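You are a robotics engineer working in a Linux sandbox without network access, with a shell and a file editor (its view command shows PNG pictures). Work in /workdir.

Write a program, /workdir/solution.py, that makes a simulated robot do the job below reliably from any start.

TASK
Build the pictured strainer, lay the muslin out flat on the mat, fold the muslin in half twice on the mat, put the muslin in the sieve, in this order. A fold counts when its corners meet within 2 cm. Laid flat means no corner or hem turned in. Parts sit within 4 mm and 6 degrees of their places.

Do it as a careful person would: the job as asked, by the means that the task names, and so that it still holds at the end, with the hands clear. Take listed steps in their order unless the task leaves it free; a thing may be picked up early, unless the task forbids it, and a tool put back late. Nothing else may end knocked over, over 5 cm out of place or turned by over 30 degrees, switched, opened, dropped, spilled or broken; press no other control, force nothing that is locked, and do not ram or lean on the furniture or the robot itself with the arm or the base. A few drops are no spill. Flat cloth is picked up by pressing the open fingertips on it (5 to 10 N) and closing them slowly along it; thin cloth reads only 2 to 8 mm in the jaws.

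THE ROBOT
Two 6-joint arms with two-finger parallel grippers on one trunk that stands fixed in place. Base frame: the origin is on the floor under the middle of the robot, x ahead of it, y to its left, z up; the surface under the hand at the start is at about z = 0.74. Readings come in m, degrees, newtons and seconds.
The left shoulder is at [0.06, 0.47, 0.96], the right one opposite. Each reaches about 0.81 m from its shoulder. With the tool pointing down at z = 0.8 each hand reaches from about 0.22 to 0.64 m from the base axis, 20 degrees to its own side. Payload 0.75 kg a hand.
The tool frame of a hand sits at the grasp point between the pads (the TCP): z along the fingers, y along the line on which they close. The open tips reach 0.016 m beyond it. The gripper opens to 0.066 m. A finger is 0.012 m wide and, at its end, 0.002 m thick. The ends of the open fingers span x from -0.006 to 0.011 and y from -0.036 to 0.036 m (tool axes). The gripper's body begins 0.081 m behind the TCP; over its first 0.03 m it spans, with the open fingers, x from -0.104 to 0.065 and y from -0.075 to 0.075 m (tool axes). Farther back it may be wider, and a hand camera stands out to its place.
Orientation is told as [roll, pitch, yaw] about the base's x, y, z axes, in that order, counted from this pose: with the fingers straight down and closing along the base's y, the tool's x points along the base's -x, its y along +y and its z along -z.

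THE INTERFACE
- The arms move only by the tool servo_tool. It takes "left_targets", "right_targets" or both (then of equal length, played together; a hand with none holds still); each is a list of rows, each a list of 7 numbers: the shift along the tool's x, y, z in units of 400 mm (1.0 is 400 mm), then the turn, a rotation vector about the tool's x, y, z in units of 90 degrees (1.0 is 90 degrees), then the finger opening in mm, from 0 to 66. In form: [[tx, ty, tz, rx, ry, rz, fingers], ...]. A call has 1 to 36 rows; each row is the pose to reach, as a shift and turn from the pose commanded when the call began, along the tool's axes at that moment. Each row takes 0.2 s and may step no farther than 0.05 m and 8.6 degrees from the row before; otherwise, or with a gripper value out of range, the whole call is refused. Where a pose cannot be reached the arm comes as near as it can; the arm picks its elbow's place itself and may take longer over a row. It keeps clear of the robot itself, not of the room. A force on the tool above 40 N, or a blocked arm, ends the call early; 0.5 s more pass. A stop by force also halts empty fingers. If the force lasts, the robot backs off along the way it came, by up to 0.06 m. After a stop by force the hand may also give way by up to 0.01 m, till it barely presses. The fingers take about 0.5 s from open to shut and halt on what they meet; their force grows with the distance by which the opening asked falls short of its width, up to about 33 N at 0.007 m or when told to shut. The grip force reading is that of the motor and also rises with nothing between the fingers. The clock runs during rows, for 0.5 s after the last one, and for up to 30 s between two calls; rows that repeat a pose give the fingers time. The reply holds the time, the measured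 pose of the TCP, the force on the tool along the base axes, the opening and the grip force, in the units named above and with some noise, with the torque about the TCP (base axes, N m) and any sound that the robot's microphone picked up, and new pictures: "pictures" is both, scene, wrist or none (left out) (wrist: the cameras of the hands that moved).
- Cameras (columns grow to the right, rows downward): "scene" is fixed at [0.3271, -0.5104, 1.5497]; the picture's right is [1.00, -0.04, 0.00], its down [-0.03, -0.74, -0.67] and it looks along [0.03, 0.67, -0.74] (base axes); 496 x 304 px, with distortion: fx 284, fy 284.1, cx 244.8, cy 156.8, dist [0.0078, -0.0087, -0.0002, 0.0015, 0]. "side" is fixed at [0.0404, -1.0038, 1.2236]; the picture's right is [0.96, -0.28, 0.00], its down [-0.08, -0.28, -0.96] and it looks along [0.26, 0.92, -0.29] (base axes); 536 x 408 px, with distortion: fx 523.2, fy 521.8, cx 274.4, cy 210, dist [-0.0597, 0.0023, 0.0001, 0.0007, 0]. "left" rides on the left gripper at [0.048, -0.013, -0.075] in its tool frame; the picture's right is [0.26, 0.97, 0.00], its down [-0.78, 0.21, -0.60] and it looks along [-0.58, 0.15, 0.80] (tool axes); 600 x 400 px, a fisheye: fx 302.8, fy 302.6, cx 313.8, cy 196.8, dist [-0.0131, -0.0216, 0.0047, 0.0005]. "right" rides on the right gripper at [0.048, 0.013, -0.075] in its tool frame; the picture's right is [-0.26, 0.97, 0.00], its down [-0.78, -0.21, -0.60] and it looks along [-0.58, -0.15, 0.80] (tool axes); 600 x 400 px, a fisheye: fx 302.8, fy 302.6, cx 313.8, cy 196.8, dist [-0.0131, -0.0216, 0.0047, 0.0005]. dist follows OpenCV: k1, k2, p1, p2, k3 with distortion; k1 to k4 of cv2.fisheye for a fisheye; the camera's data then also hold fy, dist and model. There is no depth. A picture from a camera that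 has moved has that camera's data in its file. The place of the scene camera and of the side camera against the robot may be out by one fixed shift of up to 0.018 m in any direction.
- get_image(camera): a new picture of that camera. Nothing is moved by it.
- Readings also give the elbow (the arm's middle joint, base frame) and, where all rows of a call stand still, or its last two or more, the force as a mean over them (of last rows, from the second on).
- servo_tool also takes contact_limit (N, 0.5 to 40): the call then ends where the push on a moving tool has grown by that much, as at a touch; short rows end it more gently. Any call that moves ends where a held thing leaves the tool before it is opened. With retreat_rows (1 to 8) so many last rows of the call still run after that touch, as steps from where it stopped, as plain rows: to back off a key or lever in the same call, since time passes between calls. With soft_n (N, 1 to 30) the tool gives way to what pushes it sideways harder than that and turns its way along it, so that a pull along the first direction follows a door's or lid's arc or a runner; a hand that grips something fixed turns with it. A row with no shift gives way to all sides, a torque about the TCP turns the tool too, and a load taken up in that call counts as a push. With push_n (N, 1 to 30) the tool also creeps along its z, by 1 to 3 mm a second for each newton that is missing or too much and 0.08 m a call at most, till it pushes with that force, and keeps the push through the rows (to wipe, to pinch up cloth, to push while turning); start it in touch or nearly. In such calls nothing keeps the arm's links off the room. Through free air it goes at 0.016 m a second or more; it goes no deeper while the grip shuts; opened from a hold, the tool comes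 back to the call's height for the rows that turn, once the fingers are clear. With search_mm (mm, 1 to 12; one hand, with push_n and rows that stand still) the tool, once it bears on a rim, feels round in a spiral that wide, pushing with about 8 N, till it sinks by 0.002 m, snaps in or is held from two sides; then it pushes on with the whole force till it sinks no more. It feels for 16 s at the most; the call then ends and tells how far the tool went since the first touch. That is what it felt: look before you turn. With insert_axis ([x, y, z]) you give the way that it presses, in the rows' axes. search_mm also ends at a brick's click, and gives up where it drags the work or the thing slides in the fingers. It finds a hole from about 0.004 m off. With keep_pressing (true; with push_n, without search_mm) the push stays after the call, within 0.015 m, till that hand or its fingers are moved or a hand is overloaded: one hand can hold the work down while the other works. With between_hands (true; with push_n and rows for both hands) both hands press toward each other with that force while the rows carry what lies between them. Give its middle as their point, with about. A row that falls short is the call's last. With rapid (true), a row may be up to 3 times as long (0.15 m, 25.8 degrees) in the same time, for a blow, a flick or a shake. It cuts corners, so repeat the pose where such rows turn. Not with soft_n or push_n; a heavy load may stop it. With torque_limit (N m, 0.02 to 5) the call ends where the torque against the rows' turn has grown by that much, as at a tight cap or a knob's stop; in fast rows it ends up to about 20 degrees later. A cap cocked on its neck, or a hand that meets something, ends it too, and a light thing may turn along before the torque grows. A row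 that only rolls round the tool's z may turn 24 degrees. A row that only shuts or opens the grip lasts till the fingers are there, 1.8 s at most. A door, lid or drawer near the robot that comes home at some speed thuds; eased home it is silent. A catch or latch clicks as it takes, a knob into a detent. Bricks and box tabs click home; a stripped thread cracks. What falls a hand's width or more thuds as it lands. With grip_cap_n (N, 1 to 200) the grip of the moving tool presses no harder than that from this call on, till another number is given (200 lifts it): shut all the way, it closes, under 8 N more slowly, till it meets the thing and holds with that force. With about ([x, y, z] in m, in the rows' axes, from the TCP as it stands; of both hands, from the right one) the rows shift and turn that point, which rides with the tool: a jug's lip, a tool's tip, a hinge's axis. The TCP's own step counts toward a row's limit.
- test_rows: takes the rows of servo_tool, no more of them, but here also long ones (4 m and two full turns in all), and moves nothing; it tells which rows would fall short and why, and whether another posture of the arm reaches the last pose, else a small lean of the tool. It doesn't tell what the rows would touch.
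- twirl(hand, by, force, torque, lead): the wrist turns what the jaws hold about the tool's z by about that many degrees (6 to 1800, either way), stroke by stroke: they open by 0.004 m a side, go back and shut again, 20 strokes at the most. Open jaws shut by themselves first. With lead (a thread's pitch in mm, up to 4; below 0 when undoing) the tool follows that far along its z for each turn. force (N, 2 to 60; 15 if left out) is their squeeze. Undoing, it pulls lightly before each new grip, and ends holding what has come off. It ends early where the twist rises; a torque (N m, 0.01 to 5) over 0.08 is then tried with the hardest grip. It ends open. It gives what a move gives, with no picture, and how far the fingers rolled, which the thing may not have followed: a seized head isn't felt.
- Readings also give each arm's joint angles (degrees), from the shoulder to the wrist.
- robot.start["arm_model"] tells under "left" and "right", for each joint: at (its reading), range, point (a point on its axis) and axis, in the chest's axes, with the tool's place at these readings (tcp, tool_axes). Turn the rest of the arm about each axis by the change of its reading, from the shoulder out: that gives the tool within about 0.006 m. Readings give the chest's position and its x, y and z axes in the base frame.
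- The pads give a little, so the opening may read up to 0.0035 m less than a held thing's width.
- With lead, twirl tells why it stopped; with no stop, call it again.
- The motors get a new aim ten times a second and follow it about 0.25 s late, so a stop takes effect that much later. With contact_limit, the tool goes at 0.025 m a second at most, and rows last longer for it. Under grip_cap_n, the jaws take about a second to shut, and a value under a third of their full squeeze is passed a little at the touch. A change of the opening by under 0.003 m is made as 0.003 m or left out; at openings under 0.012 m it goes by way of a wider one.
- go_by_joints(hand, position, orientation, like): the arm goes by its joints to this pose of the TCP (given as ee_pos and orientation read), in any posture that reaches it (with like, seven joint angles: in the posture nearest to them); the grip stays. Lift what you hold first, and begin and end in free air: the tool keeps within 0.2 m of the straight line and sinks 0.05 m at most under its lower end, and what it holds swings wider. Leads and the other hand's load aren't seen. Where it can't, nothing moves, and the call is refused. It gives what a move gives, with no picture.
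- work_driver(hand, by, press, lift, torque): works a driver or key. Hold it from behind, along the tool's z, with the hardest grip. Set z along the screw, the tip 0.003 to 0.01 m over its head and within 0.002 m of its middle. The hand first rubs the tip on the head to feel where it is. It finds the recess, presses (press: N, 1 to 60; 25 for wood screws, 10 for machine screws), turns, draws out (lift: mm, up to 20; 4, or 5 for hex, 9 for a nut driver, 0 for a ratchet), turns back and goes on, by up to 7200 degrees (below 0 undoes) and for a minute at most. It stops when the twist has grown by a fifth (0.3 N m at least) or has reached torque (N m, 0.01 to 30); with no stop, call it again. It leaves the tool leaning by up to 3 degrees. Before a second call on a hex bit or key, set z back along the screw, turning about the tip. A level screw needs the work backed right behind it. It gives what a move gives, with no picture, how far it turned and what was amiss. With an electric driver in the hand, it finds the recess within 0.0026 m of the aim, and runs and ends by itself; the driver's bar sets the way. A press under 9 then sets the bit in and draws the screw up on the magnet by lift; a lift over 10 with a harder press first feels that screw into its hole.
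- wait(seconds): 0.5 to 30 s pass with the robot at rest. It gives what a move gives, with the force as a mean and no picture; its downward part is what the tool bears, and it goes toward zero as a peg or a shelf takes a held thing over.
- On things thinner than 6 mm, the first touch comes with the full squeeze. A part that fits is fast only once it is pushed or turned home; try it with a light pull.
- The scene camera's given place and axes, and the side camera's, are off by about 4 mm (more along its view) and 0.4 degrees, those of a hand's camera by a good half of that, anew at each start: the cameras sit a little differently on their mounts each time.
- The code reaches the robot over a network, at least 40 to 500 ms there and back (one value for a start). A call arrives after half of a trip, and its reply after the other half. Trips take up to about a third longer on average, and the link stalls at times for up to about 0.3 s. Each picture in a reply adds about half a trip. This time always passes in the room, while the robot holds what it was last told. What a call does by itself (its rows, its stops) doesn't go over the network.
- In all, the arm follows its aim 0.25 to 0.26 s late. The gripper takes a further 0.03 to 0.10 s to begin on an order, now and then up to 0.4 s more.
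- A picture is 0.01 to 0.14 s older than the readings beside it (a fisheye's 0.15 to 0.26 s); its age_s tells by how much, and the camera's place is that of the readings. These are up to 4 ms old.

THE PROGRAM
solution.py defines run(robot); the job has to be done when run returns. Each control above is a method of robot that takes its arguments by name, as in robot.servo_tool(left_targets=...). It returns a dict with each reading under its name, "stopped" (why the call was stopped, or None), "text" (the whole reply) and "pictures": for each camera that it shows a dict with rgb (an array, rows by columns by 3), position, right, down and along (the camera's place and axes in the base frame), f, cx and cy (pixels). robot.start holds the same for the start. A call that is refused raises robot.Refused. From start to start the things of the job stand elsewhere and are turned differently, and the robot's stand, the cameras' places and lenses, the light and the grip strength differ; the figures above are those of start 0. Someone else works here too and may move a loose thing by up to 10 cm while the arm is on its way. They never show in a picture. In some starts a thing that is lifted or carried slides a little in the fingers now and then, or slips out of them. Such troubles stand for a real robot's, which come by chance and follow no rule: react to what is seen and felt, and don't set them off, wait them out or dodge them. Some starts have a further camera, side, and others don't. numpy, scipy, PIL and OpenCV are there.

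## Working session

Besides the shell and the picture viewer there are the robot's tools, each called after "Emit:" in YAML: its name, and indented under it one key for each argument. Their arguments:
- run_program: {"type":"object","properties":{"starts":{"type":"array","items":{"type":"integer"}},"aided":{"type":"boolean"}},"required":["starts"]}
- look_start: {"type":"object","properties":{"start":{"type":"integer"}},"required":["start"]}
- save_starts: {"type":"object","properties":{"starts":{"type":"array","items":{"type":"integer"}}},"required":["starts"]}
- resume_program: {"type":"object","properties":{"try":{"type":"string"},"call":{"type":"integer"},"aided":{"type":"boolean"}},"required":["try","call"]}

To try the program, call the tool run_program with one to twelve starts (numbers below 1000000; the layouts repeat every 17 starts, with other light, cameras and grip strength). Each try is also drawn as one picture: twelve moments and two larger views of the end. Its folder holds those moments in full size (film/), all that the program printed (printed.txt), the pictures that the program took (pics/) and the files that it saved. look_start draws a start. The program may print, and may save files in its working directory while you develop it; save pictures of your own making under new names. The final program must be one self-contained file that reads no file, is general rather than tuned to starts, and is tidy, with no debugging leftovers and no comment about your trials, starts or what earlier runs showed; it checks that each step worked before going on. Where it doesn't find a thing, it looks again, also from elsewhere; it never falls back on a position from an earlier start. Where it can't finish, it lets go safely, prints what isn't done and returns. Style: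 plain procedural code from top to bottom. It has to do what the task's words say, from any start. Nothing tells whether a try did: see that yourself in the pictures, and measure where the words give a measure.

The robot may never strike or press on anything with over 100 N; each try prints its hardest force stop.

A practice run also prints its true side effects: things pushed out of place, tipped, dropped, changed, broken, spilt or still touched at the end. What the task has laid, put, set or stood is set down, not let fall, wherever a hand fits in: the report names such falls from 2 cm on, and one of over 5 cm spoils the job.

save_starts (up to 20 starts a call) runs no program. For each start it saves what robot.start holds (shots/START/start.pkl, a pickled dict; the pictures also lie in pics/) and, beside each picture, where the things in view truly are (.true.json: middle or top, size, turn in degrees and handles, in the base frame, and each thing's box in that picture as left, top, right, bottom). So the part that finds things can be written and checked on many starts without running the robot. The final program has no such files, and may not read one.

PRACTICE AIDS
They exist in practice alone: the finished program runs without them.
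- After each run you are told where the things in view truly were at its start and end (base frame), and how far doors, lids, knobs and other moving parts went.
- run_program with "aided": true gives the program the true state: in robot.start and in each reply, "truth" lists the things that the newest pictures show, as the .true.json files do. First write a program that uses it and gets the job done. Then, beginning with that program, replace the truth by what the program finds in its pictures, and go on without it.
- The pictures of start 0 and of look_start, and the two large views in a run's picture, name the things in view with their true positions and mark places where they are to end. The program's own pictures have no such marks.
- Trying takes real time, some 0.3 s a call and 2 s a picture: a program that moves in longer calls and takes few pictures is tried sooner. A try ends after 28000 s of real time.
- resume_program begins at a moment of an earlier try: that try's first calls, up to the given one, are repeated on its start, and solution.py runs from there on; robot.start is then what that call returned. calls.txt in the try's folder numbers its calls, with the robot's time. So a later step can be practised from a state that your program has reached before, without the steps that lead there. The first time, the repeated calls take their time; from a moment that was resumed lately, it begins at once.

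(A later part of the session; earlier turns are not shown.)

```bash
cd /workdir; cat src/80_main.py t22.py devc.py mk; cat src/10_geom.py src/20_arm.py
```

```text
# ---------------------------------------------------------------- the job

def touch_mat(w, hands):
    frame = lay_frame(w)
    feel_height(w, {hand: hold_pose(w, hand, apply(frame, [-0.03, SIDES[hand] * 0.1, 0.0]), yaw_of(frame)) for hand in hands}, MAT_TOP)


def turn_to_mat(w):
    """Calibrate both arms on the mat, by sight and by touch."""
    for name in ["dish", "can", *POSTS]:
        w["blocks"].pop(name, None)
    w["cloth_limit"] = footprint("base", place_of(w, "base"))[:, 1].min()
    recheck(w, "mat", 0.36)
    middle = place_of(w, "mat")[:3, 3]
    for turn, distance, least in ((1.0, 0.33, 0.55), (-1.75, 0.4, 0.42)):
        poses = {hand: watch_pose(w, hand, middle, SIDES[hand] * turn, distance, least) for hand in HANDS}
        for view in watch(w, {hand: T for hand, T in poses.items() if T is not None}):
            observe(w, view, "mat", mat_shape)
    touch_mat(w, HANDS)

SWEEPS = ()
def begin_fold(w, n, way, extra):
    c = w["true_corners"].copy(); o = np.argsort(c @ way); w["_n"], w["_way"], w["_c0"] = n, way, c
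    if n == 1:
        print("SIDE", extra); w["_up"], w["_low"] = (sorted(p, key=lambda i: -c[i, 1]) for p in (o[2:], o[:2]))
        print("F0 upper z", (c[w["_up"], 2] * 1e3 - 744).round(), "lower z", (c[w["_low"], 2] * 1e3 - 744).round(), "hems", np.linalg.norm(c[w["_up"][0]] - c[w["_up"][1]]).round(3), np.linalg.norm(c[w["_low"][0]] - c[w["_low"][1]]).round(3))
    else:
        w["_goal"] = extra; pairs_state(w, "before")
def pairs_state(w, tag):
    c = w["true_corners"]; way = w["_way"]; I = lambda v: "%4.0f%4.0f%3.0f" % tuple(v * 1e3); flat = lambda p: p * [1, 1, 0] + UP * .744
    up, low = w["_up"], w["_low"]
    if w["_n"] == 1:
        ac = np.cross(UP, way); ac *= np.sign(ac[1])
        print("F1 %-9s" % tag, " | ".join(I(np.array([way, s * ac, UP]) @ (c[u] - flat(c[l]))) + " lz%3.0f" % (c[l, 2] * 1e3 - 744) for u, l, s in zip(up, low, (1, -1))), "| lower", c[low, :2].tolist(), "%.3f" % np.linalg.norm(c[low[0]] - c[low[1]]))
    else:
        r = int(way[1] < 0); ac = np.cross(UP, way); F = np.array([way, ac * np.sign(ac @ w["open_side"]), UP]); o = flat(c[low[r]])
        d = np.linalg.norm(c[:, None] - c[None], axis=2).max(); d2 = np.linalg.norm(c[:, None, :2] - c[None, :, :2], axis=2).max()
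        print("F2 %-9s L2%s | U2%s | U1%s | L1%s | spread %.0f planar %.0f" % (tag, I(F @ (c[low[r]] - w["_goal"])), I(F @ (c[up[r]] - o)), I(F @ (c[up[1 - r]] - o)), I(F @ (c[low[1 - r]] - o)), d * 1e3, d2 * 1e3))
_cloth_state = cloth_state
def cloth_state(w, tag=""):
    c = _cloth_state(w, tag)
    if w.get("_n"): pairs_state(w, tag)
    return c
def corner_map(w, view, end, pts):
    N = 180; g = np.stack(np.meshgrid(np.linspace(.045, -.045, N), np.linspace(-.045, .045, N), indexing="ij"), -1)
    P = end["corner"] + g[..., :1] * end["way"] + g[..., 1:] * end["aside"]; v = dict(view, camera=camera_pose(w, view))
    uv = pixels(v, P.reshape(-1, 3)).reshape(N, N, 2).astype(np.float32); im = cv2.remap(v["rgb"], uv[..., 0], uv[..., 1], cv2.INTER_CUBIC).astype(float)
    im = np.ascontiguousarray((255 * np.clip(im / np.percentile(im[..., 0], 97), 0, 1.03) ** 2.5 / 1.1).astype(np.uint8))
    U = lambda p: (int(((p - end["corner"]) @ end["aside"] + .045) * 2000), int((.045 - (p - end["corner"]) @ end["way"]) * 2000))
    cv2.drawMarker(im, (90, 90), (0, 200, 0), cv2.MARKER_CROSS, 9); cv2.circle(im, U(end["corner"] + outer_corner(end, pts)), 3, (255, 0, 0), 1)
    for t in truth(w, "muslin"):
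        for i, p in enumerate(t["own_corners"]): cv2.drawMarker(im, U(np.array(p)), (255, 0, 255) if i in w["_up"] else (0, 90, 255), cv2.MARKER_TILTED_CROSS, 7)
    cv2.putText(im, "%d %s F%d" % (len(_LOG), view["hand"][0], w["_n"]), (3, 12), 0, .4, (255, 255, 0), 1); _SHOTS.append(im)
    cv2.imwrite("corners.png", np.hstack(_SHOTS)[..., ::-1])
class Late(Exception): pass
_search = search_cloth
def search_cloth(w):
    c = _search(w); checkpoint(w, "seen"); w["_last"] = c
    if _NOW["t"] > w["_until"]: raise Late()
    return c
def loosely(cloth, n):
    s = np.sort(side_lengths(four_sides(cloth)[0])); return np.abs(s - (.12, .12, .24 / n, .24 / n)).max() < .04
def into_sieve(w, cloth):
    if w["_built"]: recheck(w, "sieve")
    else:
        sv = w["true_sieve"]; assume(w, "sieve", upright(*sv["centre"][:2], sv["centre"][2] + .017, rad(sv["yaw"])))
    for style in (CORNER_SCOOP, (-.008, .05, .05, .006)):
        done = put_in_sieve(w, cloth, style); print("SIEVE", done); cloth_state(w, "end")
        if done: break
        cloth = search_cloth(w)
    view_of(w, place_of(w, "sieve")[:3, 3], .5, .25); cloth_state(w, "end")
def flatten(w, limit):
    w["_until"] = limit; w["_n"] = 0
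    try: cloth = lay_flat(w, search_cloth(w)); print("FLAT")
    except Late:
        cloth = w["_last"]; print("LATE")
        if cloth["share"] < .95: return
    w["_until"] = 1e9; return cloth
def run(robot):
    global BACK, LOWER, END_INSET, SWEEPS, END_SCOOP, RELEASE
    w = aided_start(robot); w["_built"] = False; v = w["var"]
    for cycle in range(3):
        cloth = flatten(w, 500)
        if cloth is None: return
        for _ in range(2):
            if cloth["share"] > .9:
                w["ends"] = None; print("FOLD1", fold_first(w, cloth)); cloth = search_cloth(w)
        print("FOLD1", has_folds(cloth, 1))
        if not w["ends"] or not loosely(cloth, 1): continue
        END_INSET = (.045, .032)[v % 2]; END_SCOOP = ((-.008, .024, .024, .0033), (-.008, .018, .018, .0033))[v // 2 % 2]
        SWEEPS = (END_INSET, .012); BACK, LOWER = ((.6, .002), (0., 0.), (.3, .003))[v % 3]; print("VAR2", END_INSET, END_SCOOP, BACK, LOWER)
        print("FOLD2", fold_second(w, cloth)); cloth = search_cloth(w); print("FOLD2", has_folds(cloth, 2)); v += 5
        if _NOW["t"] > 370:
            if loosely(cloth, 2) and "open_end" in w: into_sieve(w, cloth)
            return

LAYOUT = {(0.409, 0.009): 0, (0.404, 0.049): 1, (0.41, 0.046): 2, (0.428, 0.028): 3, (0.417, 0.051): 4, (0.396, 0.011): 5, (0.397, 0.057): 6, (0.42, 0.081): 7, (0.381, 0.051): 8, (0.424, 0.059): 9, (0.388, 0.019): 10, (0.423, 0.035): 11, (0.439, 0.06): 12, (0.403, 0.031): 13, (0.408, 0.027): 14, (0.409, 0.026): 15, (0.433, 0.051): 16}
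rad = np.radians
def truth(w, name):
    return [t for t in w["reply"].get("truth", []) if t["name"] == name and "centre" in t]
MAT_SHAPE = lambda e: silhouette(rectangle(.15, .15, 0, BLUER, .01), .004, e)
def cloth_state(w, tag=""):
    for t in truth(w, "muslin"):
        c = np.array(t["own_corners"]); w["true_corners"] = c; w["open"] = t.get("lies_open")
        print("  cloth", tag, t["own_corners"], t.get("lies_open"), t.get("top_z"), np.linalg.norm(c - np.roll(c, -1, 0), axis=1).round(3))
        return c
    print("  cloth", tag, "not in view"); return w["true_corners"]

def show_map(w, views, cloth, tr=(), box=(.18, .7, -.36, .26)):
    col = np.zeros(MAP_XY.shape[:2] + (3,)); n = np.zeros(MAP_XY.shape[:2])
    for v in views:
        c, s = overhead(v, .745); col += c * s[..., None]; n += s
    im = np.ascontiguousarray((col / np.maximum(n, 1)[..., None]).clip(0, 255).astype(np.uint8))
    P = lambda p: tuple(np.round((np.asarray(p[:2]) - MAP_START) / CELL).astype(int)[::-1].tolist())
    if cloth:
        for p in cloth['outline']: cv2.circle(im, P(p), 0, (255, 0, 0))
        for j in jutting_points(cloth):
            cv2.line(im, P(j['point']), P(j['point'] + .02 * heading(j['inward'])), (0, 160, 0), 1); cv2.circle(im, P(j['point']), int(2 + 6 * j['likeness']), (0, 160, 0), 1)
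    for t in tr:
        if t['name'] == 'muslin':
            for c in t['own_corners']: cv2.drawMarker(im, P(c), (255, 0, 255), cv2.MARKER_TILTED_CROSS, 7)
    w["_map"] = (im, P, box, "%.2f" % cloth['share'] if cloth else '-')
def save_map(w, marks=(), text=""):
    im, P, box, t = w.pop("_map"); im = im.copy()
    for p in marks: cv2.line(im, P(p[0]), P(p[1]), (0, 0, 255), 5)
    a, b = P([box[0], box[2]]), P([box[1], box[3]])
    im = np.ascontiguousarray(im[a[1]:b[1], a[0]:b[0]][::-1, ::-1]); cv2.putText(im, "%d: %s %s" % (len(_LOG), t, text), (4, 18), 0, .55, (255, 0, 0), 2)
    cv2.imwrite("map_%03d.png" % len(_LOG), im[..., ::-1])
_find_cloth = find_cloth
def find_cloth(w, views):
    c = _find_cloth(w, views); show_map(w, views, c, w["reply"].get("truth", [])); return c
_pinch = pinch
def pinch(w, grasps):
    if "_map" in w: save_map(w, [[apply(g["pose"], TIP + [0, s * opening_for(g) / 2000, 0]) for s in (-1, 1)] for g in grasps.values()])
    r = _pinch(w, grasps); cloth_state(w, "pinched"); return r
def checkpoint(w, tag):
    print("checkpoint", tag); _pickle.dump({k: v for k, v in w.items() if k not in ("robot", "reply", "_map", "last_fit")}, open("ck_%03d.pkl" % len(_LOG), "wb"))
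def aided_start(robot):
    w = new_world(robot); w["chance"] = np.random.default_rng(int(robot.start["left_ee_pos"][0] * 1e4)); w["true_corners"] = None
    mat, base = truth(w, "mat")[0], truth(w, "strainer base")[0]; sv = [t for t in truth(w, "sieve") if t["centre"][2] > .75][0]; w["var"] = LAYOUT[tuple(mat["centre"][:2])]
    for hand in HANDS: reset_aim(w, hand)
    assume(w, "mat", upright(*mat["centre"][:2], .744, wrap(rad(mat["yaw"]), np.pi / 2)), .0004, .0004, .005)
    w["blocks"]["strainer"] = (upright(*base["centre"][:2], .868, rad(base["yaw"])), .122, .096)
    w["blocks"]["sieve"] = (upright(*base["centre"][:2], .892, rad(base["yaw"])), .088, .088)
    m = place_of(w, "mat")[:3, 3]; w["cloth_limit"] = base["centre"][1] - .125
    for v in watch(w, {h: watch_pose(w, h, m, SIDES[h] * 1.0, .33, .55) for h in HANDS}): observe(w, v, "mat", mat_shape)
    for v in watch(w, {h: watch_pose(w, h, m, -SIDES[h] * 1.75, .4, .42) for h in HANDS}): observe(w, v, "mat", mat_shape)
    feel_height(w, {h: hold_pose(w, h, apply(lay_frame(w), [-.03, SIDES[h] * .1, 0]), yaw_of(lay_frame(w))) for h in HANDS}, MAT_TOP)
    w["held_at"] = []; w["missed_at"] = []; w["true_sieve"] = sv
    return w

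def resumed(robot, path):
    w = _pickle.load(open("/workdir/runs/" + path, "rb")); w["robot"] = robot; take_readings(w, robot.start)
    for h in HANDS: reset_aim(w, h)
    return w
_SHOTS = []
def snap(w, hand, point, tag, size=70, view=None):
    v = view or look(w, hand); u = pixels(v, np.array(point))
    im = cv2.resize(cv2.getRectSubPix(v["rgb"], (2 * size, 2 * size), tuple(map(float, u))), (220, 220), interpolation=cv2.INTER_CUBIC)
    im = np.ascontiguousarray((255 * (im[::-1, ::-1] / 255.) ** 1.5).astype(np.uint8)); cv2.putText(im, tag, (3, 14), 0, .5, (255, 0, 0), 1); _SHOTS.append(im)
    M = np.zeros((220 * ((len(_SHOTS) + 7) // 8), 1760, 3), np.uint8)
    for k, i in enumerate(_SHOTS): M[k // 8 * 220:k // 8 * 220 + 220, k % 8 * 220:k % 8 * 220 + 220] = i
    cv2.imwrite("snaps.png", M[..., ::-1])

def variant():
    import os
    for k in range(99):
        try: os.close(os.open("/workdir/lock/%d" % k, os.O_CREAT | os.O_EXCL)); print("variant", k, _time.time()); return k
        except FileExistsError: pass

def see(w, target):
    cloth = look_at_cloth(w, target); cloth_state(w, "seen %.2f" % cloth["share"])
    corners, miss = four_sides(cloth); gaps = corner_gaps(cloth)[1]
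    print("quad", miss, side_lengths(corners), "gaps", (gaps * 1e3).round())
    return cloth, corners, miss, gaps

TRUE_NAME = {"base": "strainer base", "dish": "drip dish", "can": "catch can", "hopper": "tin hopper", "sieve": "sieve", "mat": "mat", **dict.fromkeys(POSTS, "strainer post")}
def part_state(w, name, tag, held=None):
    T = tool(w, "left") @ held if held is not None else place_of(w, name); th = THINGS[name]
    c = apply(T, [0, 0, (th["above"] - th["below"]) / 2]); b = truth(w, "strainer base"); ts = truth(w, TRUE_NAME[name])
    if not ts: print("  true", name, tag, "not in view"); return
    t = min(ts, key=lambda t: np.linalg.norm(t["centre"] - c))
    if b: w["true_base"] = b[0]
    b = w["true_base"]; B = upright(*b["centre"][:2], .756, rad(b["yaw"])); own = place_of(w, "base"); own = upright(*own[:3, 3], yaw_of(B) + wrap(yaw_of(own) - yaw_of(B), np.pi))
    print("  true", name, tag, "in base", (apply(inv(B), t["centre"]) * 1e3).round(1), "yaw", wrap(rad(t["yaw"] - b["yaw"]), th["period"] or 7).round(3), "tilt", t.get("tilt"), "believed", (apply(inv(own), c) * 1e3).round(1), "tilt", np.degrees(np.arccos(min(T[2, 2], 1))).round(1), "base", b["centre"], b["yaw"])
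#!/bin/bash
cat src/[1-8]*.py devc.py "$@" dev.py > solution.py && python3 -c "import ast;ast.parse(open('solution.py').read())"
import itertools

import cv2
import numpy as np

TABLE, TABLE_EDGE = 0.74, 0.222
HANDS = ("left", "right")
SIDES = {"left": 1.0, "right": -1.0}
DOWN = np.diag([-1.0, 1.0, -1.0])
UP = np.array([0.0, 0.0, 1.0])


class GiveUp(Exception):
    """A step cannot be finished."""


# ---------------------------------------------------------------- poses

def rot(vector):
    return cv2.Rodrigues(np.asarray(vector, float))[0]


def rotvec(R):
    skew = np.array([R[2, 1] - R[1, 2], R[0, 2] - R[2, 0], R[1, 0] - R[0, 1]]) / 2
    sine, cosine = np.linalg.norm(skew), (np.trace(R) - 1) / 2
    if cosine < -0.99:
        return cv2.Rodrigues(np.ascontiguousarray(R))[0].ravel()
    return skew * np.arctan2(sine, cosine) / max(sine, 1e-15)


def pose(R=np.eye(3), p=(0, 0, 0)):
    T = np.eye(4)
    T[:3, :3], T[:3, 3] = R, p
    return T


def inv(T):
    return pose(T[:3, :3].T, -T[:3, :3].T @ T[:3, 3])


def apply(T, points):
    return np.asarray(points, float) @ T[:3, :3].T + T[:3, 3]


def from6(v):
    return pose(rot(v[3:]), v[:3])


def to6(T):
    return np.r_[T[:3, 3], rotvec(T[:3, :3])]


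def upright(x, y, z, yaw=0.0):
    return pose(rot(UP * yaw), (x, y, z))


def shifted(T, shift):
    return pose(T[:3, :3], T[:3, 3] + shift)


def raised(T, height):
    return shifted(T, UP * height)


def yaw_of(T):
    return np.arctan2(T[1, 0], T[0, 0])


def lean_of(axis):
    """The rotation vector that turns the vertical into this axis."""
    return unit(np.cross(UP, axis)) * np.arccos(np.clip(axis[2], -1, 1))


def wrap(angle, period=2 * np.pi):
    return (angle + period / 2) % period - period / 2


def unit(v):
    return v / (np.linalg.norm(v, axis=-1, keepdims=True) + 1e-12)


def heading(angle):
    return np.array([np.cos(angle), np.sin(angle), 0.0])


def bearing(v):
    return np.arctan2(v[1], v[0])


def tool_axes(yaw=0.0, pitch=0.0, roll=0.0):
    return rot(UP * yaw) @ rot([0, pitch, 0]) @ rot([roll, 0, 0]) @ DOWN


def between(A, B, share):
    turn = rotvec(A[:3, :3].T @ B[:3, :3])
    return pose(A[:3, :3] @ rot(turn * share), A[:3, 3] + (B[:3, 3] - A[:3, 3]) * share)


def spread(*sigmas):
    return np.diag(np.concatenate([np.atleast_1d(s) for s in sigmas]) ** 2.0)


# ---------------------------------------------------------------- arms

JOINTS = [0, 1, 3, 4, 5, 6]
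OPEN = 66.0
STIFFNESS = np.degrees([4.2, 4.2, 3.8, 2.2, 2.2, 2.2])


def chain(arm, q):
    """The tool's pose at the joint angles q, and its Jacobian."""
    T, points, axes = np.eye(4), [], []
    for axis, point, turn in zip(arm["axes"], arm["points"], q - arm["at"]):
        points.append(apply(T, point))
        axes.append(T[:3, :3] @ axis)
        R = rot(axis * turn)
        T = T @ pose(R, point - R @ point)
    T = T @ arm["tool"]
    return T, np.c_[np.cross(axes, T[:3, 3] - np.array(points)), axes].T


def solve_joints(arm, T, q):
    """Joint angles near q that put the tool at T, or None."""
    for _ in range(40):
        now, J = chain(arm, q)
        miss = np.r_[T[:3, 3] - now[:3, 3], rotvec(T[:3, :3] @ now[:3, :3].T)]
        if np.abs(miss).max() < 2e-6:
            return q
        step = np.linalg.solve(J.T @ J + 1e-7 * np.eye(6), J.T @ miss)
        q = q + step * min(1.0, 0.3 / np.abs(step).max())
        q[2] = max(q[2], np.radians(13.0))
    return None


def fresh_joints(arm, T):
    """Joint angles for T with the elbow up and the wrist bent down, or None."""
    side = SIDES[arm["hand"]]
    way = bearing(apply(T, [0, 0, -0.2]) - arm["points"][1])
    roll = wrap(np.arctan2(-T[0, 1], T[1, 1]) - way)
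    return solve_joints(arm, T, np.array([-side * way, 0.3, 1.3, 0.0, 1.3, side * roll]))


def reachable(arm, T):
    q = fresh_joints(arm, T)
    return (q is not None and q[2] > np.radians(30.0) and q[4] > np.radians(15.0)
            and bool(np.all((q > arm["range"][:, 0] + 0.1) & (q < arm["range"][:, 1] - 0.1))))


def within_reach(arm, T):
    """T, drawn toward the shoulder if the arm is too short for it."""
    span = apply(T, [0, 0, -0.2]) - arm["points"][1]
    return shifted(T, -unit(span) * max(np.linalg.norm(span) - 0.598, 0.0))


def new_arm(start, hand):
    model, chest = start["arm_model"][hand], np.array(start["chest position"])
    axes = rot(rotvec(np.array(model["tool_axes"]).T @ DOWN)) @ DOWN
    return {"hand": hand, "at": np.radians(model["at"])[JOINTS], "range": np.radians(model["range"])[JOINTS],
            "axes": unit(np.array(model["axis"])[JOINTS]), "points": np.array(model["point"])[JOINTS] + chest,
            "tool": pose(axes, np.array(model["tcp"]) + chest),
            "trim": np.zeros((2, 6)), "load": 0.0, "grip": OPEN, "lost_aim": True}


def take_readings(w, reply):
    w["reply"] = reply
    for hand in HANDS:
        arm = w[hand]
        roll, pitch, yaw = np.radians(reply[hand + "_orientation"])
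        arm["read"] = pose(tool_axes(yaw, pitch, roll), reply[hand + "_ee_pos"])
        coarse = np.radians(reply[hand + "_joint angles"])[JOINTS]
        fine = solve_joints(arm, arm["read"], coarse)
        arm["q"] = fine if fine is not None and np.abs(fine - coarse).max() < 0.02 else coarse
        arm["opening"] = reply[hand + "_opening"]
        arm["force"] = np.array(reply.get(hand + "_mean force", reply[hand + "_wrist_force"]))


def arm_errors(w, hand, state=None):
    """What the filter holds of an arm: its joints' errors, its camera mount's error, and its height error."""
    own = (w["state"] if state is None else state)[13 * HANDS.index(hand):]
    return own[:6], own[6:12], own[12]


def tool(w, hand, q=None, state=None):
    """Where the tool truly is at these joint readings."""
    joints, _, height = arm_errors(w, hand, state)
    return raised(chain(w[hand], (w[hand]["q"] if q is None else q) + joints)[0], height)


def readings_for(w, hand, T, near):
    """The joint readings at which the tool truly is at T."""
    joints, _, height = arm_errors(w, hand)
    q = solve_joints(w[hand], within_reach(w[hand], raised(T, -height)), near + joints)
    if q is None:
        raise GiveUp("the %s arm cannot reach %s" % (hand, np.round(T[:3, 3], 2)))
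    return q - joints


def reset_aim(w, hand):
    """Stay in place by an absolute command, after which the arm's aim is known again."""
    arm = w[hand]
    q = arm["q"] - softness(arm, arm["q"])[0]
    aim = chain(arm, q)[0]
    R = aim[:3, :3] @ DOWN
    angles = np.degrees([np.arctan2(R[2, 1], R[2, 2]), -np.arcsin(R[2, 0]), np.arctan2(R[1, 0], R[0, 0])])
    try:
        take_readings(w, w["robot"].go_by_joints(hand=hand, position=aim[:3, 3].tolist(), orientation=angles.tolist(),
                                                 like=np.insert(np.degrees(q), 2, 0.0).tolist()))
    except w["robot"].Refused:
        return
    arm["aim"], arm["lost_aim"] = aim, False


def regain_aims(w, hands):
    for hand in hands:
        if w[hand]["lost_aim"]:
            reset_aim(w, hand)


def play(w, aims, grips, **options):
    """Send each hand's list of aims and openings; tell whether they all ran."""
    count = len(next(iter(aims.values())))
    for first in range(0, count, 36):
        rows = {}
        for hand in aims:
            steps = [to6(inv(w[hand]["aim"]) @ T) for T in aims[hand][first:first + 36]]
            rows[hand + "_targets"] = [[*map(float, v[:3] / 0.4), *map(float, v[3:] / (np.pi / 2)), float(g)]
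                                       for v, g in zip(steps, grips[hand][first:])]
        shown = options.get("pictures", "none") if first + 36 >= count else "none"
        reply = w["robot"].servo_tool(**rows, **{**options, "pictures": shown})
        take_readings(w, reply)
        for hand in aims:
            arm = w[hand]
            arm["aim"], arm["grip"] = aims[hand][:first + 36][-1], grips[hand][:first + 36][-1]
            if reply["stopped"] or "push_n" in options or hand + " hand out of reach" in reply["text"]:
                arm["aim"], arm["lost_aim"] = arm["read"], True
            if reply["stopped"]:
                arm["grip"] = grips[hand][0]
        if reply["stopped"]:
            return False
    return True


def split_turn(arm, T):
    """A tool's lean as a rotation vector, and its yaw counted from the way that the arm reaches out."""
    lean = lean_of(-T[:3, 2])
    R, way = rot(-lean) @ T[:3, :3], bearing(apply(T, [0, 0, -0.2]) - arm["points"][1])
    return np.r_[lean[:2], way + wrap(np.arctan2(-R[0, 1], R[1, 1]) - way)]


def turn_between(arm, A, B):
    return np.linalg.norm(split_turn(arm, B) - split_turn(arm, A))


def swung(arm, A, B, share):
    """A pose on the way from A to B, turning the way round that the wrist allows."""
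    turn = split_turn(arm, A) * (1 - share) + split_turn(arm, B) * share
    return pose(rot([turn[0], turn[1], 0.0]) @ tool_axes(turn[2]), A[:3, 3] + (B[:3, 3] - A[:3, 3]) * share)


def lay_path(w, starts, goals, step):
    """Cut the straight lines through each hand's goals into rows, the same number for all hands."""
    paths = {hand: [starts[hand]] for hand in goals}
    for leg in range(len(next(iter(goals.values())))):
        ends = {hand: (paths[hand][-1], goals[hand][leg]) for hand in goals}
        count = max(max(np.linalg.norm(B[:3, 3] - A[:3, 3]) / step, turn_between(w[hand], A, B) / min(0.125, step * 6))
                    for hand, (A, B) in ends.items())
        count = max(int(np.ceil(count)), 1)
        for hand, (A, B) in ends.items():
            paths[hand] += [swung(w[hand], A, B, k / count) for k in range(1, count + 1)]
    for path in paths.values():
        path.insert(-1, between(path[-2], path[-1], 0.7))
    return paths


def softness(arm, q):
    """How far each joint sags under gravity, and how far it trails its aim because of friction."""
    shoulder, elbow, wrist = -chain(arm, q)[1][2, [1, 2, 4]]
    torque = 19.1 * shoulder - 7.6 * elbow - 7.2 * wrist + arm["load"] * shoulder
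    sag = np.array([0.0, 0.1 + 0.19 * torque, 0.25, 0.0, 0.05, 0.0])
    drag = np.array([0.12, 0.48 + 0.096 * abs(torque), 0.46, 0.08, 0.26, 0.11])
    return np.radians(sag), np.radians(drag)


def lead_friction(w, hand, path, force):
    """Aims that make the joints follow the path in spite of their friction, and the ways they turn last."""
    arm = w[hand]
    q, slack, way, angles, ways = arm["q"], arm["q"], np.zeros(6), [], []
    for T in path:
        q = readings_for(w, hand, T, q)
        moving = np.abs(q - slack) > 0.001
        way = np.where(moving, np.sign(q - slack), way)
        slack = np.where(moving, q - way * 0.001, slack)
        angles.append(q)
        ways.append(way)
    ways[0] = ways[1]
    aims = []
    for q, turning in zip(angles + [angles[-1]] * 2, ways + [way, 0 * way]):
        sag, drag = softness(arm, q)
        trim = arm["trim"].mean(0) + turning * (arm["trim"][1] - arm["trim"][0]) / 2
        push = force @ chain(arm, q)[1][:3] / STIFFNESS
        aims.append(chain(arm, q - sag + turning * drag + trim + push)[0])
    return aims, angles[-1], way


def pressing_aim(arm, q, force):
    """The aim that makes the tool, when it rests on something at the joint readings q, bear down with this force."""
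    sag, drag = softness(arm, q)
    torques = -force * chain(arm, q)[1][2]
    return chain(arm, q - sag + torques / STIFFNESS + 0.5 * drag * (np.arange(6) == 1))[0]


def within_row_limits(w, aims):
    """Put in extra rows wherever a step is too long for one."""
    out = {hand: [w[hand]["aim"]] for hand in aims}
    for row in range(len(next(iter(aims.values())))):
        sizes = [to6(inv(out[hand][-1]) @ aims[hand][row]) for hand in aims]
        count = 1 + int(max(max(np.linalg.norm(v[:3]) / 0.048, np.linalg.norm(v[3:]) / 0.145) for v in sizes))
        for hand in aims:
            last = out[hand][-1]
            out[hand] += [between(last, aims[hand][row], k / count) for k in range(1, count + 1)]
    return {hand: rows[1:] for hand, rows in out.items()}


def move_hands(w, goals, step=0.035, grip=None, learn=False, forces=None, **options):
    """Move the tools along straight lines through their goals; tell whether the move ran to its end.

    `grip` is one opening, or each hand's openings in the last rows; `forces` is what each hand exerts on the way."""
    paths = lay_path(w, {hand: tool(w, hand) for hand in goals}, goals, step)
    plans = {hand: lead_friction(w, hand, paths[hand], forces[hand] if forces else np.zeros(3)) for hand in goals}
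    aims = within_row_limits(w, {hand: plans[hand][0] for hand in goals})
    lasts = grip if isinstance(grip, dict) else {hand: [w[hand]["grip"] if grip is None else grip] for hand in goals}
    grips = {hand: ([lasts[hand][0]] * len(aims[hand]) + lasts[hand])[-len(aims[hand]):] for hand in goals}
    done = play(w, aims, grips, **options)
    for hand, (_, wanted, way) in plans.items():
        arm = w[hand]
        if done and learn and not arm["lost_aim"]:
            limit = 0.6 * softness(arm, wanted)[1] + 0.001
            arm["trim"] = np.clip(arm["trim"] + 0.5 * (wanted - arm["q"]) * np.array([way < 0, way > 0]), -limit, limit)
    return done


def move(w, hand, *goals, **options):
    return move_hands(w, {hand: list(goals)}, **options)


def miss_of(w, hand, goal, point=(0, 0, 0)):
    """How far a point that rides with the tool is from its goal."""
    return apply(tool(w, hand), point) - apply(goal, point)


def settle(w, hand, goal, tolerance=0.001, point=(0, 0, 0), tries=4, **options):
    """Creep to the goal in free air until the readings agree with it."""
    for _ in range(tries):
        miss = miss_of(w, hand, goal, point)
        if np.linalg.norm(miss * [1, 1, 0.5]) < tolerance:
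            return True
        move(w, hand, goal, step=0.008, learn=True, **options)
    return False


def set_grips(w, hands, opening, **options):
    """Change the opening while the arms stand still."""
    return play(w, {hand: [w[hand]["aim"]] * 2 for hand in hands}, dict.fromkeys(hands, [opening] * 2), **options)
```

```bash
cd /workdir; cat src/40_space.py; sed -n 1,200p src/55_build.py | grep -n "^def \|GiveUp"; grep -n "^def " src/5[02]*.py src/45*.py src/3*.py; sed -n '/^def build_strainer/,$p' src/55_build.py; sed -n '/^def new_world/,/^def /p' src/*.py; cat t11.py; cat dev.py
```

```text
# ---------------------------------------------------------------- room to move

TIP = np.array([0.002, 0.0, 0.015])
HAND_BALLS = np.array([[0.003, 0, -0.015, 0.016], [0.003, -0.02, -0.05, 0.024], [0.003, 0.02, -0.05, 0.024],
                       [0, -0.052, -0.088, 0.028], [0, 0, -0.088, 0.03], [0, 0.052, -0.088, 0.028],
                       [0.045, 0, -0.086, 0.024], [-0.05, 0, -0.13, 0.026], [-0.092, 0, -0.122, 0.03],
                       [0, 0, -0.13, 0.042], [0, 0, -0.17, 0.04], [0, 0, -0.2, 0.04]])
PLATFORM = (upright(-0.122, 0.0, 0.84), 0.3, 0.6)


def at_tip(R, point):
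    """The tool's pose with these axes and its fingertips at the point."""
    return pose(R, np.asarray(point, float) - R @ TIP)


def tip_of(T):
    return apply(T, TIP)


def outward(w, hand, point):
    return bearing(np.asarray(point) - w[hand]["points"][1])


def arm_balls(w, hand, T):
    """Balls (x, y, z, radius) that cover the hand at T and its forearm."""
    shoulder, wrist = w[hand]["points"][1], apply(T, [0, 0, -0.2])
    span = wrist - shoulder
    rise = np.sqrt(max(0.303 ** 2 - span @ span / 4, 0.0))
    elbow = shoulder + span / 2 + rise * unit(UP - unit(span) * unit(span)[2])
    forearm = wrist + np.linspace(0.15, 1.0, 6)[:, None] * (elbow - wrist)
    return np.vstack([np.c_[apply(T, HAND_BALLS[:, :3]), HAND_BALLS[:, 3]], np.c_[forearm, np.full(6, 0.045)]])


def room_left(balls, blocks):
    """The least gap between the balls and upright blocks, each given as (pose of its top, half length, half width)."""
    gaps = [balls[3:, 2] - balls[3:, 3] - TABLE]
    for top, half_x, half_y in [*blocks, PLATFORM]:
        local = apply(inv(top), balls[:, :3])
        beyond = np.c_[np.abs(local[:, :2]) - [half_x, half_y], local[:, 2]]
        gaps.append(np.linalg.norm(np.maximum(beyond, 0), axis=1) - balls[:, 3])
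    return min(gap.min() for gap in gaps)


def gap_between(a, b):
    return (np.linalg.norm(a[:, None, :3] - b[None, :, :3], axis=2) - a[:, None, 3] - b[None, :, 3]).min()


def fits(w, hand, T, margin=0.012):
    """Whether the arm can hold the tool at T with joints to spare, clear of what stands on the table."""
    if np.linalg.norm(apply(T, [0, 0, -0.2]) - w[hand]["points"][1]) > 0.585:
        return False
    return room_left(arm_balls(w, hand, T), w["blocks"].values()) > margin and reachable(w[hand], T)


def hold_pose(w, hand, point, yaw, pitch=0.0, margin=0.012):
    """The pose that fits with the fingertips at the point, leaning least from this yaw and pitch; or None."""
    way = outward(w, hand, point)
    for lean in np.radians(np.arange(0, 66, 5)):
        for turn in (0.0, np.pi, 0.8, -0.8, 2.3, -2.3) if 0 < lean < 0.55 else (0.0,):
            T = at_tip(rot(heading(way + turn - np.pi / 2) * lean) @ tool_axes(yaw, pitch), point)
            if fits(w, hand, T, margin):
                return T
    return None


def watch_pose(w, hand, target, turn, distance, least=0.0, ahead=0.3):
    """A pose that fits, from which the hand's camera looks down on the target as steeply as it can."""
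    way = outward(w, hand, target)
    in_tool = w[hand]["mount"][:3, 3] + distance * np.array([-np.sin(ahead), 0.0, np.cos(ahead)])
    for lean in np.arange(least, 1.1, 0.07):
        R = rot(heading(way - np.pi / 2) * lean) @ tool_axes(way + turn, ahead)
        T = pose(R, np.asarray(target, float) - R @ in_tool)
        if fits(w, hand, T, 0.03):
            return T
    return None


def park(w, hand):
    return pose(tool_axes(-SIDES[hand] * 1.3, -0.2), [0.32, SIDES[hand] * 0.33, 1.05])


def clearance(w, poses):
    """The least gap that the hands, at these poses or where they are, leave to each other and to what stands there."""
    balls = [arm_balls(w, hand, poses[hand] if hand in poses else tool(w, hand)) for hand in HANDS]
    return min(gap_between(*balls), *(room_left(own, w["blocks"].values()) for own in balls))


def tightest(w, starts, route):
    paths, still = lay_path(w, starts, route, 0.04), {hand: tool(w, hand) for hand in HANDS}
    return min(clearance(w, {**still, **dict(zip(paths, poses))}) for poses in zip(*paths.values()))


def travel(w, goals, then=None, **options):
    """Take the hands to their goals through free air, by a detour if the straight way is too tight."""
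    regain_aims(w, goals)
    starts = {hand: tool(w, hand) for hand in goals}
    enough, routes = min(0.02, clearance(w, goals) - 0.002, clearance(w, starts) - 0.002), []
    for aside, up in ((0, 0), (0.04, 0), (0, 0.06), (0.08, 0), (0.06, 0.08), (0.12, 0.04), (0, 0.16), (0.12, 0.16)):
        route = {hand: [shifted(T, [0, SIDES[hand] * aside, up]) for T in (starts[hand], goal) if aside or up] + [goal]
                 for hand, goal in goals.items()}
        routes.append((tightest(w, starts, route), route))
        if routes[-1][0] >= enough:
            break
    route = max(routes, key=lambda pair: pair[0])[1]
    if max(r[0] for r in routes) < enough: print("TIGHT", max(r[0] for r in routes))  # DEV
    return move_hands(w, {hand: route[hand] + (then[hand] if then else []) for hand in goals}, **{"step": 0.042, **options})


def learn_touch(w, hand, height, doubt=0.0007):
    """Update the filter with the fingertips being at this height."""
    def tip_height(state):
        return tip_of(tool(w, hand, state=state))[2]

    J = np.array([tip_height(w["state"] + 1e-6 * d) - tip_height(w["state"]) for d in np.eye(len(w["state"]))]) / 1e-6
    gain = w["doubt"] @ J / (J @ w["doubt"] @ J + doubt ** 2)
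    print("touch", hand, (tip_height(w["state"]) - height) * 1e3, np.sqrt(J @ w["doubt"] @ J) * 1e3)  # DEV
    w["state"] = w["state"] + gain * (height - tip_height(w["state"]))
    w["doubt"] = w["doubt"] - np.outer(gain, J @ w["doubt"])


def press(w, force, openings):
    """Bear down with this force where the tools are, while each hand's fingers take its openings."""
    aims = within_row_limits(w, {hand: [pressing_aim(w[hand], w[hand]["q"], force)] * len(own) for hand, own in openings.items()})
    return play(w, aims, {hand: [own[0]] * (len(aims[hand]) - len(own)) + own for hand, own in openings.items()})


def watch(w, poses):
    """Go to these poses with open fingers and take a view from each."""
    if not travel(w, poses, grip=OPEN, pictures="wrist"):
        rise(w, poses, 0.06)
        travel(w, poses, grip=OPEN, pictures="wrist")
    pictures = w["reply"]["pictures"]
    return [make_view(w, hand, pictures[hand]) if hand in pictures else look(w, hand) for hand in poses]


def rise(w, hands, height, **options):
    return move_hands(w, {hand: [raised(tool(w, hand), height)] for hand in hands}, **options)


def touch_down(w, poses):
    """Lower the tools to these poses, and on by small steps until something holds them back."""
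    goals = {hand: raised(T, -0.003) for hand, T in poses.items()}
    for _ in range(8):
        move_hands(w, {hand: [T] for hand, T in goals.items()}, step=0.005)
        print("down", *[(h, round(miss_of(w, h, T, TIP)[2] * 1e3, 1), w[h]["force"][2]) for h, T in goals.items()])  # DEV
        goals = {hand: raised(T, -0.004) for hand, T in goals.items() if miss_of(w, hand, T, TIP)[2] < 0.002}
        if not goals:
            break


def feel_height(w, spots, height):
    """Touch a bare surface of known height with the shut fingertips, to learn where these are."""
    travel(w, {hand: raised(T, 0.07) for hand, T in spots.items()}, {hand: [raised(T, 0.018)] for hand, T in spots.items()},
           grip=0.0, learn=True)
    touch_down(w, {hand: raised(T, 0.009) for hand, T in spots.items()})
    press(w, 6.0, dict.fromkeys(spots, [0.0] * 2))
    for hand in spots:
        learn_touch(w, hand, height)
    rise(w, spots, 0.07)
18:def grasps_of(w, name):
30:def finger_room(w, T, opening):
37:def seat_of(w, job, turn):
42:def choose_grasp(w, job):
59:        raise GiveUp("no way to grip the " + name)
63:def last_view(w):
68:def take(w, name, grip):
94:def holds(w, name):
100:def release(w, name):
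110:def pose_in_hand(w, view, name, gripped):
126:def footprint(name, place, step=0.01):
130:def way_over(w, name, start, seat):
143:def hide_held(w, view, name, held):
152:def aim_afresh(w, job, gripped):
162:def lower_in(w, job, goal, foot):
177:def move_holding(w, name, *goals, **options):
187:def put_back(w, name, route):
195:def bring(w, job, gripped, turn):
src/50_things.py:12:def mat_shape(eye):
src/50_things.py:16:def base_shape(eye):
src/50_things.py:21:def dish_shape(_):
src/50_things.py:25:def can_shape(_):
src/50_things.py:29:def post_shape(eye):
src/50_things.py:36:def hopper_shape(eye):
src/50_things.py:44:def sieve_shape(eye):
src/50_things.py:49:def described(shape, half, top, above, below, period, tint, leeway, rim=1.0):
src/50_things.py:66:def tints(colour):
src/50_things.py:72:def likeness(view, colour, thing):
src/50_things.py:83:def stencil(thing, yaw, step):
src/50_things.py:93:def match_tint(view, thing, z):
src/50_things.py:104:def peaks(scores, places, least, apart, count, log=[]):
src/50_things.py:115:def match_posts(views, z):
src/52_find.py:11:def levelled(T):
src/52_find.py:15:def tilt_of(T):
src/52_find.py:19:def note_block(w, name, margin=0.0):
src/52_find.py:26:def beyond_block(block, points):
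src/52_find.py:32:def spot(w, view, name, seen_at=None, **limits):
src/52_find.py:43:def view_of(w, target, turn, distance=0.32, ahead=0.62, hand="left"):
src/52_find.py:52:def learn_from_landmarks(w, view):
src/52_find.py:70:def vacant(w, name, T):
src/52_find.py:76:def locate(w, name, views, z, height=0.001, tilt=0.0):
src/52_find.py:107:def survey(w):
src/52_find.py:125:def find_again(w, name):
src/52_find.py:138:def recheck(w, name, distance=0.32):
src/45_map.py:11:def overhead(view, z):
src/45_map.py:20:def covered(T, half_x, half_y):
src/45_map.py:26:def tidy(mask, opening=2, closing=2):
src/45_map.py:31:def patches(mask):
src/45_map.py:41:def without_surroundings(w, view, above=TABLE, spared=None):
src/30_vision.py:12:def project(view, points):
src/30_vision.py:22:def pixels(view, points):
src/30_vision.py:27:def sight_lines(view, uv):
src/30_vision.py:38:def sample(image, uv, how=cv2.INTER_LINEAR):
src/30_vision.py:43:def disc(radius):
src/30_vision.py:47:def hide(view, points, margin=3):
src/30_vision.py:58:def mount(w, hand, state=None):
src/30_vision.py:63:def camera_pose(w, view, state=None):
src/30_vision.py:67:def make_view(w, hand, picture):
src/30_vision.py:81:def look(w, hand):
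src/30_vision.py:94:def line(a, b, colour, step=0.005):
src/30_vision.py:101:def circle(middle, radius, colour, count=24):
src/30_vision.py:107:def facing(outline, eye):
src/30_vision.py:112:def rectangle(half_x, half_y, z, colour, step=0.005):
src/30_vision.py:117:def silhouette(top, height, eye):
src/30_vision.py:124:def flanks(radius, low, high, eye, colour, step=0.003):
src/30_vision.py:132:def find_edges(view, T, outline, reach):
src/30_vision.py:155:def fit_outline(view, guess, shape, doubt, reaches):
src/35_filter.py:10:def new_world(robot):
src/35_filter.py:25:def slot_of(w, name):
src/35_filter.py:29:def place_of(w, name, state=None):
src/35_filter.py:34:def assume(w, name, T, across=0.015, height=0.0004, turn=0.1, tilt=0.0):
src/35_filter.py:45:def loosen(w, name, across, turn, height=0.0, tilt=0.0):
src/35_filter.py:50:def linearise(w, view, name, state):
src/35_filter.py:62:def motions(T):
src/35_filter.py:67:def reaches_for(view, T, doubt, shape):
src/35_filter.py:76:def absorb(w, view, name, fit):
src/35_filter.py:95:def observe(w, view, name, shape, seen_at=None, share=0.62, hits=25):
def build_strainer(w):
    """Fit the parts in the leaflet's order; a job tells the part, what it goes on and where, and how deep it sinks in."""
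    fit_part(w, {"part": "dish", "on": "base", "at": (0, 0, 0.012), "depth": 0.012})
    dish = apply(inv(place_of(w, "base")), place_of(w, "dish")[:3, 3])
    fit_part(w, {"part": "can", "on": "base", "at": (dish[0] / 2, dish[1] / 2, 0.044), "depth": 0.0})
    posts = sorted(POSTS, key=lambda name: place_of(w, name)[0, 3])
    holes = sorted(HOLES, key=lambda hole: apply(place_of(w, "base"), hole)[:2] @ [1.0, 0.1])
    for name, hole in zip(posts, holes):
        fit_part(w, {"part": name, "on": "base", "at": hole + UP * 0.1, "depth": 0.011})
    fit_part(w, {"part": "hopper", "on": "base", "at": (0, 0, 0.104), "depth": 0.011})
    fit_part(w, {"part": "sieve", "on": "hopper", "at": (0, 0, 0.034), "depth": 0.008})
def new_world(robot):
    start = robot.start
    w = {"robot": robot, "state": np.zeros(26), "doubt": spread(ARM_DOUBT, ARM_DOUBT), "slots": {}, "blocks": {},
         "chance": np.random.default_rng(0), "held_at": [], "missed_at": [], "on_mat": False}
    for hand in HANDS:
        w[hand] = new_arm(start, hand)
    take_readings(w, start)
    for hand in HANDS:
        picture = start["pictures"][hand]
        left, _, right = np.linalg.svd(np.c_[picture["right"], picture["down"], picture["along"]])
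        w[hand]["mount"] = inv(w[hand]["read"]) @ pose(left @ right, picture["position"])
        w[hand]["aim"] = w[hand]["read"]
    return w


def slot_of(w, name):

VARIANTS = [((-.009, .035, .035), .06, 7., 0), ((-.008, .05, .05), .03, 7., 0), ((-.008, .027, .027), .02, 11., 0), ((-.008, .05, .05), .0, 11., 0)]
def use(k):
    global END_SCOOP, SCOOP_TILT, PINCH_PUSH, ARC
    END_SCOOP, SCOOP_TILT, PINCH_PUSH, ARC = VARIANTS[k % len(VARIANTS)] if k is not None else ((-.008, .035, .035), .06, 7., 0)
def layers(w, p, way):
    """(lower, upper) true corner indices nearest the point, and how far the lower juts out"""
    c = w["true_corners"]; lo = min(w["_lower"], key=lambda i: np.linalg.norm(c[i] - p)); up = min((i for i in range(4) if i not in w["_lower"]), key=lambda i: np.linalg.norm(c[i] - p))
    return lo, up, (c[up] - c[lo]) @ way
_fold_first = fold_first
def fold_first(w, cloth):
    c = w["true_corners"].copy(); _fold_first(w, cloth)
    if "_way" in w: w["_lower"] = list(np.argsort((c - c.mean(0)) @ w["_way"])[2:]); print("lower", w["_lower"])
_layer_left = layer_left
def layer_left(w, hand, edge, way):
    r = _layer_left(w, hand, edge, way); c = w["true_corners"]; lo, up, jut, z0 = w["_before"]
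    print("TRIAL", w["_tag"], "jut %.0f z0 %s -> lower %.0f upper %.0f" % (jut * 1e3, z0, c[lo][2] * 1e3 - 744, c[up][2] * 1e3 - 744), "open %.1f" % (w[hand]["opening"] * 1e3), "camera", "LEFT" if r else "both")
    return r
def before(w, edge, way, tag):
    lo, up, jut = layers(w, edge, way); w["_before"] = lo, up, jut, (w["true_corners"][[lo, up], 2] * 1e3 - 744).round(); w["_tag"] = tag
def trial(w, cloth, place, var, n, iron):
    c = corners_of(cloth); cs = w["closed_side"]; al = np.cross(UP, cs); al *= np.sign(al[0])
    o = sorted(sorted(c, key=lambda p: p @ cs)[:2], key=lambda p: p @ al); cl = sorted(sorted(c, key=lambda p: p @ cs)[2:], key=lambda p: p @ al)
    edge, way, far = [(o[1] + .42 * (cl[1] - o[1]), unit(o[0] - o[1]), .24), (o[0] + .42 * (cl[0] - o[0]), unit(o[1] - o[0]), .24),
                      (o[0] + .24 * (o[1] - o[0]), unit(cl[0] - o[0]), .2), (o[0] + .76 * (o[1] - o[0]), unit(cl[1] - o[1]), .2)][place]
    use(var)
    opts = [(g["cost"], h, g) for h in HANDS for g in grasps_at(w, h, edge, way, END_SCOOP)]
    if not opts or not on_one_level(w, edge, way, END_SCOOP): print("no grasp"); return True
    _, h, g = min(opts, key=lambda o: o[0]); before(w, edge, way, "var %d place %d n %d iron %d pitch %.0f" % (var % len(VARIANTS), place, n, iron, np.degrees(tilt_of(g["pose"] @ pose(DOWN)))))
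    come_over(w, {h: g["pose"]}, {h: [opening_for(g)]}); close_on_cloth(w, {h: g})
    L = far - 2 * END_SCOOP[2]; route = [shifted(g["held"], way * L * (1 - np.cos(np.pi * s)) / 2 + UP * (.012 * s + .38 * L * np.sin(np.pi * s))) for s in (.1, .2, .3)]
    route = [within_reach(w[h], T) for T in route]
    carry(w, {h: route}, .014); cloth_state(w, "lifted"); left = layer_left(w, h, edge, way)
    carry(w, {h: route[1::-1] + [shifted(g["held"], .003 * UP - .002 * way)]}, .014)
    if iron or not left: let_go(w, {h: -way}, .036, IRON, {h: raised(g["held"], .003)})
    else: set_grips(w, [h], 12.); rise(w, [h], .07, step=.015)
    use(None); return not left
_fold_second = fold_second
def fold_second(w, cloth):
    use(w["_var"]); w["_n"] += 1
    c = corners_of(cloth); al = np.cross(UP, w["closed_side"]); al *= np.sign(al[0])
    before(w, c.mean(0) + .12 * al, -al, "var %d real n %d" % (w["_var"] % len(VARIANTS), w["_n"]))
    _fold_second(w, cloth); use(None)
    if w["_n"] % 2 == 0: w["_var"] += 1
class Late(Exception): pass
_search = search_cloth
def search_cloth(w):
    if _NOW["t"] > w["_until"]: raise Late()
    c = _search(w); checkpoint(w, "seen"); return c
def loosely(cloth, n):
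    s = np.sort(side_lengths(four_sides(cloth)[0])); return np.abs(s - (.12, .12, .24 / n, .24 / n)).max() < .035
def second(w, cloth):
    w["_n"] = 0
    for _ in range(4):
        if loosely(cloth, 1): fold_second(w, cloth); cloth = search_cloth(w); print("FOLD2", has_folds(cloth, 2)); 
    return cloth
def into_sieve(w, cloth):
    if w["_built"]: recheck(w, "sieve")
    else:
        sv = [t for t in truth(w, "sieve") if t["centre"][2] > .75]
        if not sv: return
        assume(w, "sieve", upright(*sv[0]["centre"][:2], sv[0]["centre"][2] + .017, rad(sv[0]["yaw"])))
    print("SIEVE", put_in_sieve(w, cloth)); cloth_state(w, "end")
    for turn in (.5, -.8): view_of(w, place_of(w, "sieve")[:3, 3], turn, .25); cloth_state(w, "end")
def run(robot):
    w = new_world(robot); w["true_base"] = truth(w, "strainer base")[0]; w["true_corners"] = None; v = w["_var"] = LAYOUT[tuple(truth(w, "mat")[0]["centre"][:2])]
    regain_aims(w, HANDS); survey(w); touch_mat(w, ["left"]); w["_built"] = False
    try: build_strainer(w); w["_built"] = True
    except Exception: print("GIVEUP", _tb.format_exc()[-300:]); regain_aims(w, HANDS); rise(w, ["left"], .08, grip=40.)
    print("BUILT", w["_built"]); turn_to_mat(w)
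    cloth_trials(w, v)
def cloth_trials(w, v):
    t0 = _NOW["t"]; w["_until"] = t0 + 800
    try:
        cloth = lay_flat(w, search_cloth(w)); print("FLAT")
        for _ in range(2):
            if has_folds(cloth, 0): fold_first(w, cloth); cloth = search_cloth(w); print("FOLD1", has_folds(cloth, 1))
        if _NOW["t"] < t0 + 300:
            cloth = second(w, cloth)
            if v % 3 == 1 and loosely(cloth, 2): return into_sieve(w, cloth)
            cloth = lay_flat(w, cloth); print("FLAT AGAIN")
            fold_first(w, cloth); cloth = search_cloth(w); print("FOLD1", has_folds(cloth, 1))
        for place in range(4):
            for n in range(2):
                if not loosely(cloth, 1) or _NOW["t"] > t0 + 680: break
                ok = trial(w, cloth, place, v + 1 + place, n, (v // 4 + place) % 2); cloth = search_cloth(w)
                if ok: break
        cloth = second(w, cloth)
        if loosely(cloth, 2): into_sieve(w, cloth)
    except Late: print("LATE")

# ---- development wrapper
import pickle as _pickle, traceback as _tb, time as _time, builtins as _b
_LOG = []
_OUT = []
_NOW = {"t": 0}
def print(*a):
    _OUT.append("[%3d %5.1f] " % (len(_LOG), _NOW["t"]) + " ".join(str(np.round(x, 4)) if isinstance(x, (np.ndarray, float)) else str(x) for x in a))
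def _strip(r):
    r = dict(r); r["pictures"] = {c: {k: v for k, v in p.items() if k != "rgb"} for c, p in r.get("pictures", {}).items()}
    return r
class _Rec:
    def __init__(s, robot): s.r = robot; s.start = robot.start; s.Refused = robot.Refused
    def __getattr__(s, name):
        def call(**k):
            try: r = getattr(s.r, name)(**k)
            except s.Refused as e:
                _LOG.append((name, k, {"refused": str(e)})); print("REFUSED", name, str(e)); raise
            _LOG.append((name, k, _strip(r))); _NOW["t"] = r.get("t", _NOW["t"])
            if r.get("stopped"): print("stopped:", r["stopped"])
            return r
        return call
_run = run
def run(robot):
    np.set_printoptions(precision=4, suppress=True, linewidth=200)
    t0 = _time.time(); c0 = _time.process_time()
    try: _run(_Rec(robot))
    except Exception: _OUT.append(_tb.format_exc()); _b.print(_OUT[-1][-400:])
    _pickle.dump((_strip(robot.start), _LOG), open("log.pkl", "wb"))
    open("log.txt", "w").write("\n".join(_OUT) + "\n")
    _b.print("wall %.0f cpu %.0f" % (_time.time() - t0, _time.process_time() - c0), _OUT[-1][-150:] if _OUT else "")
```

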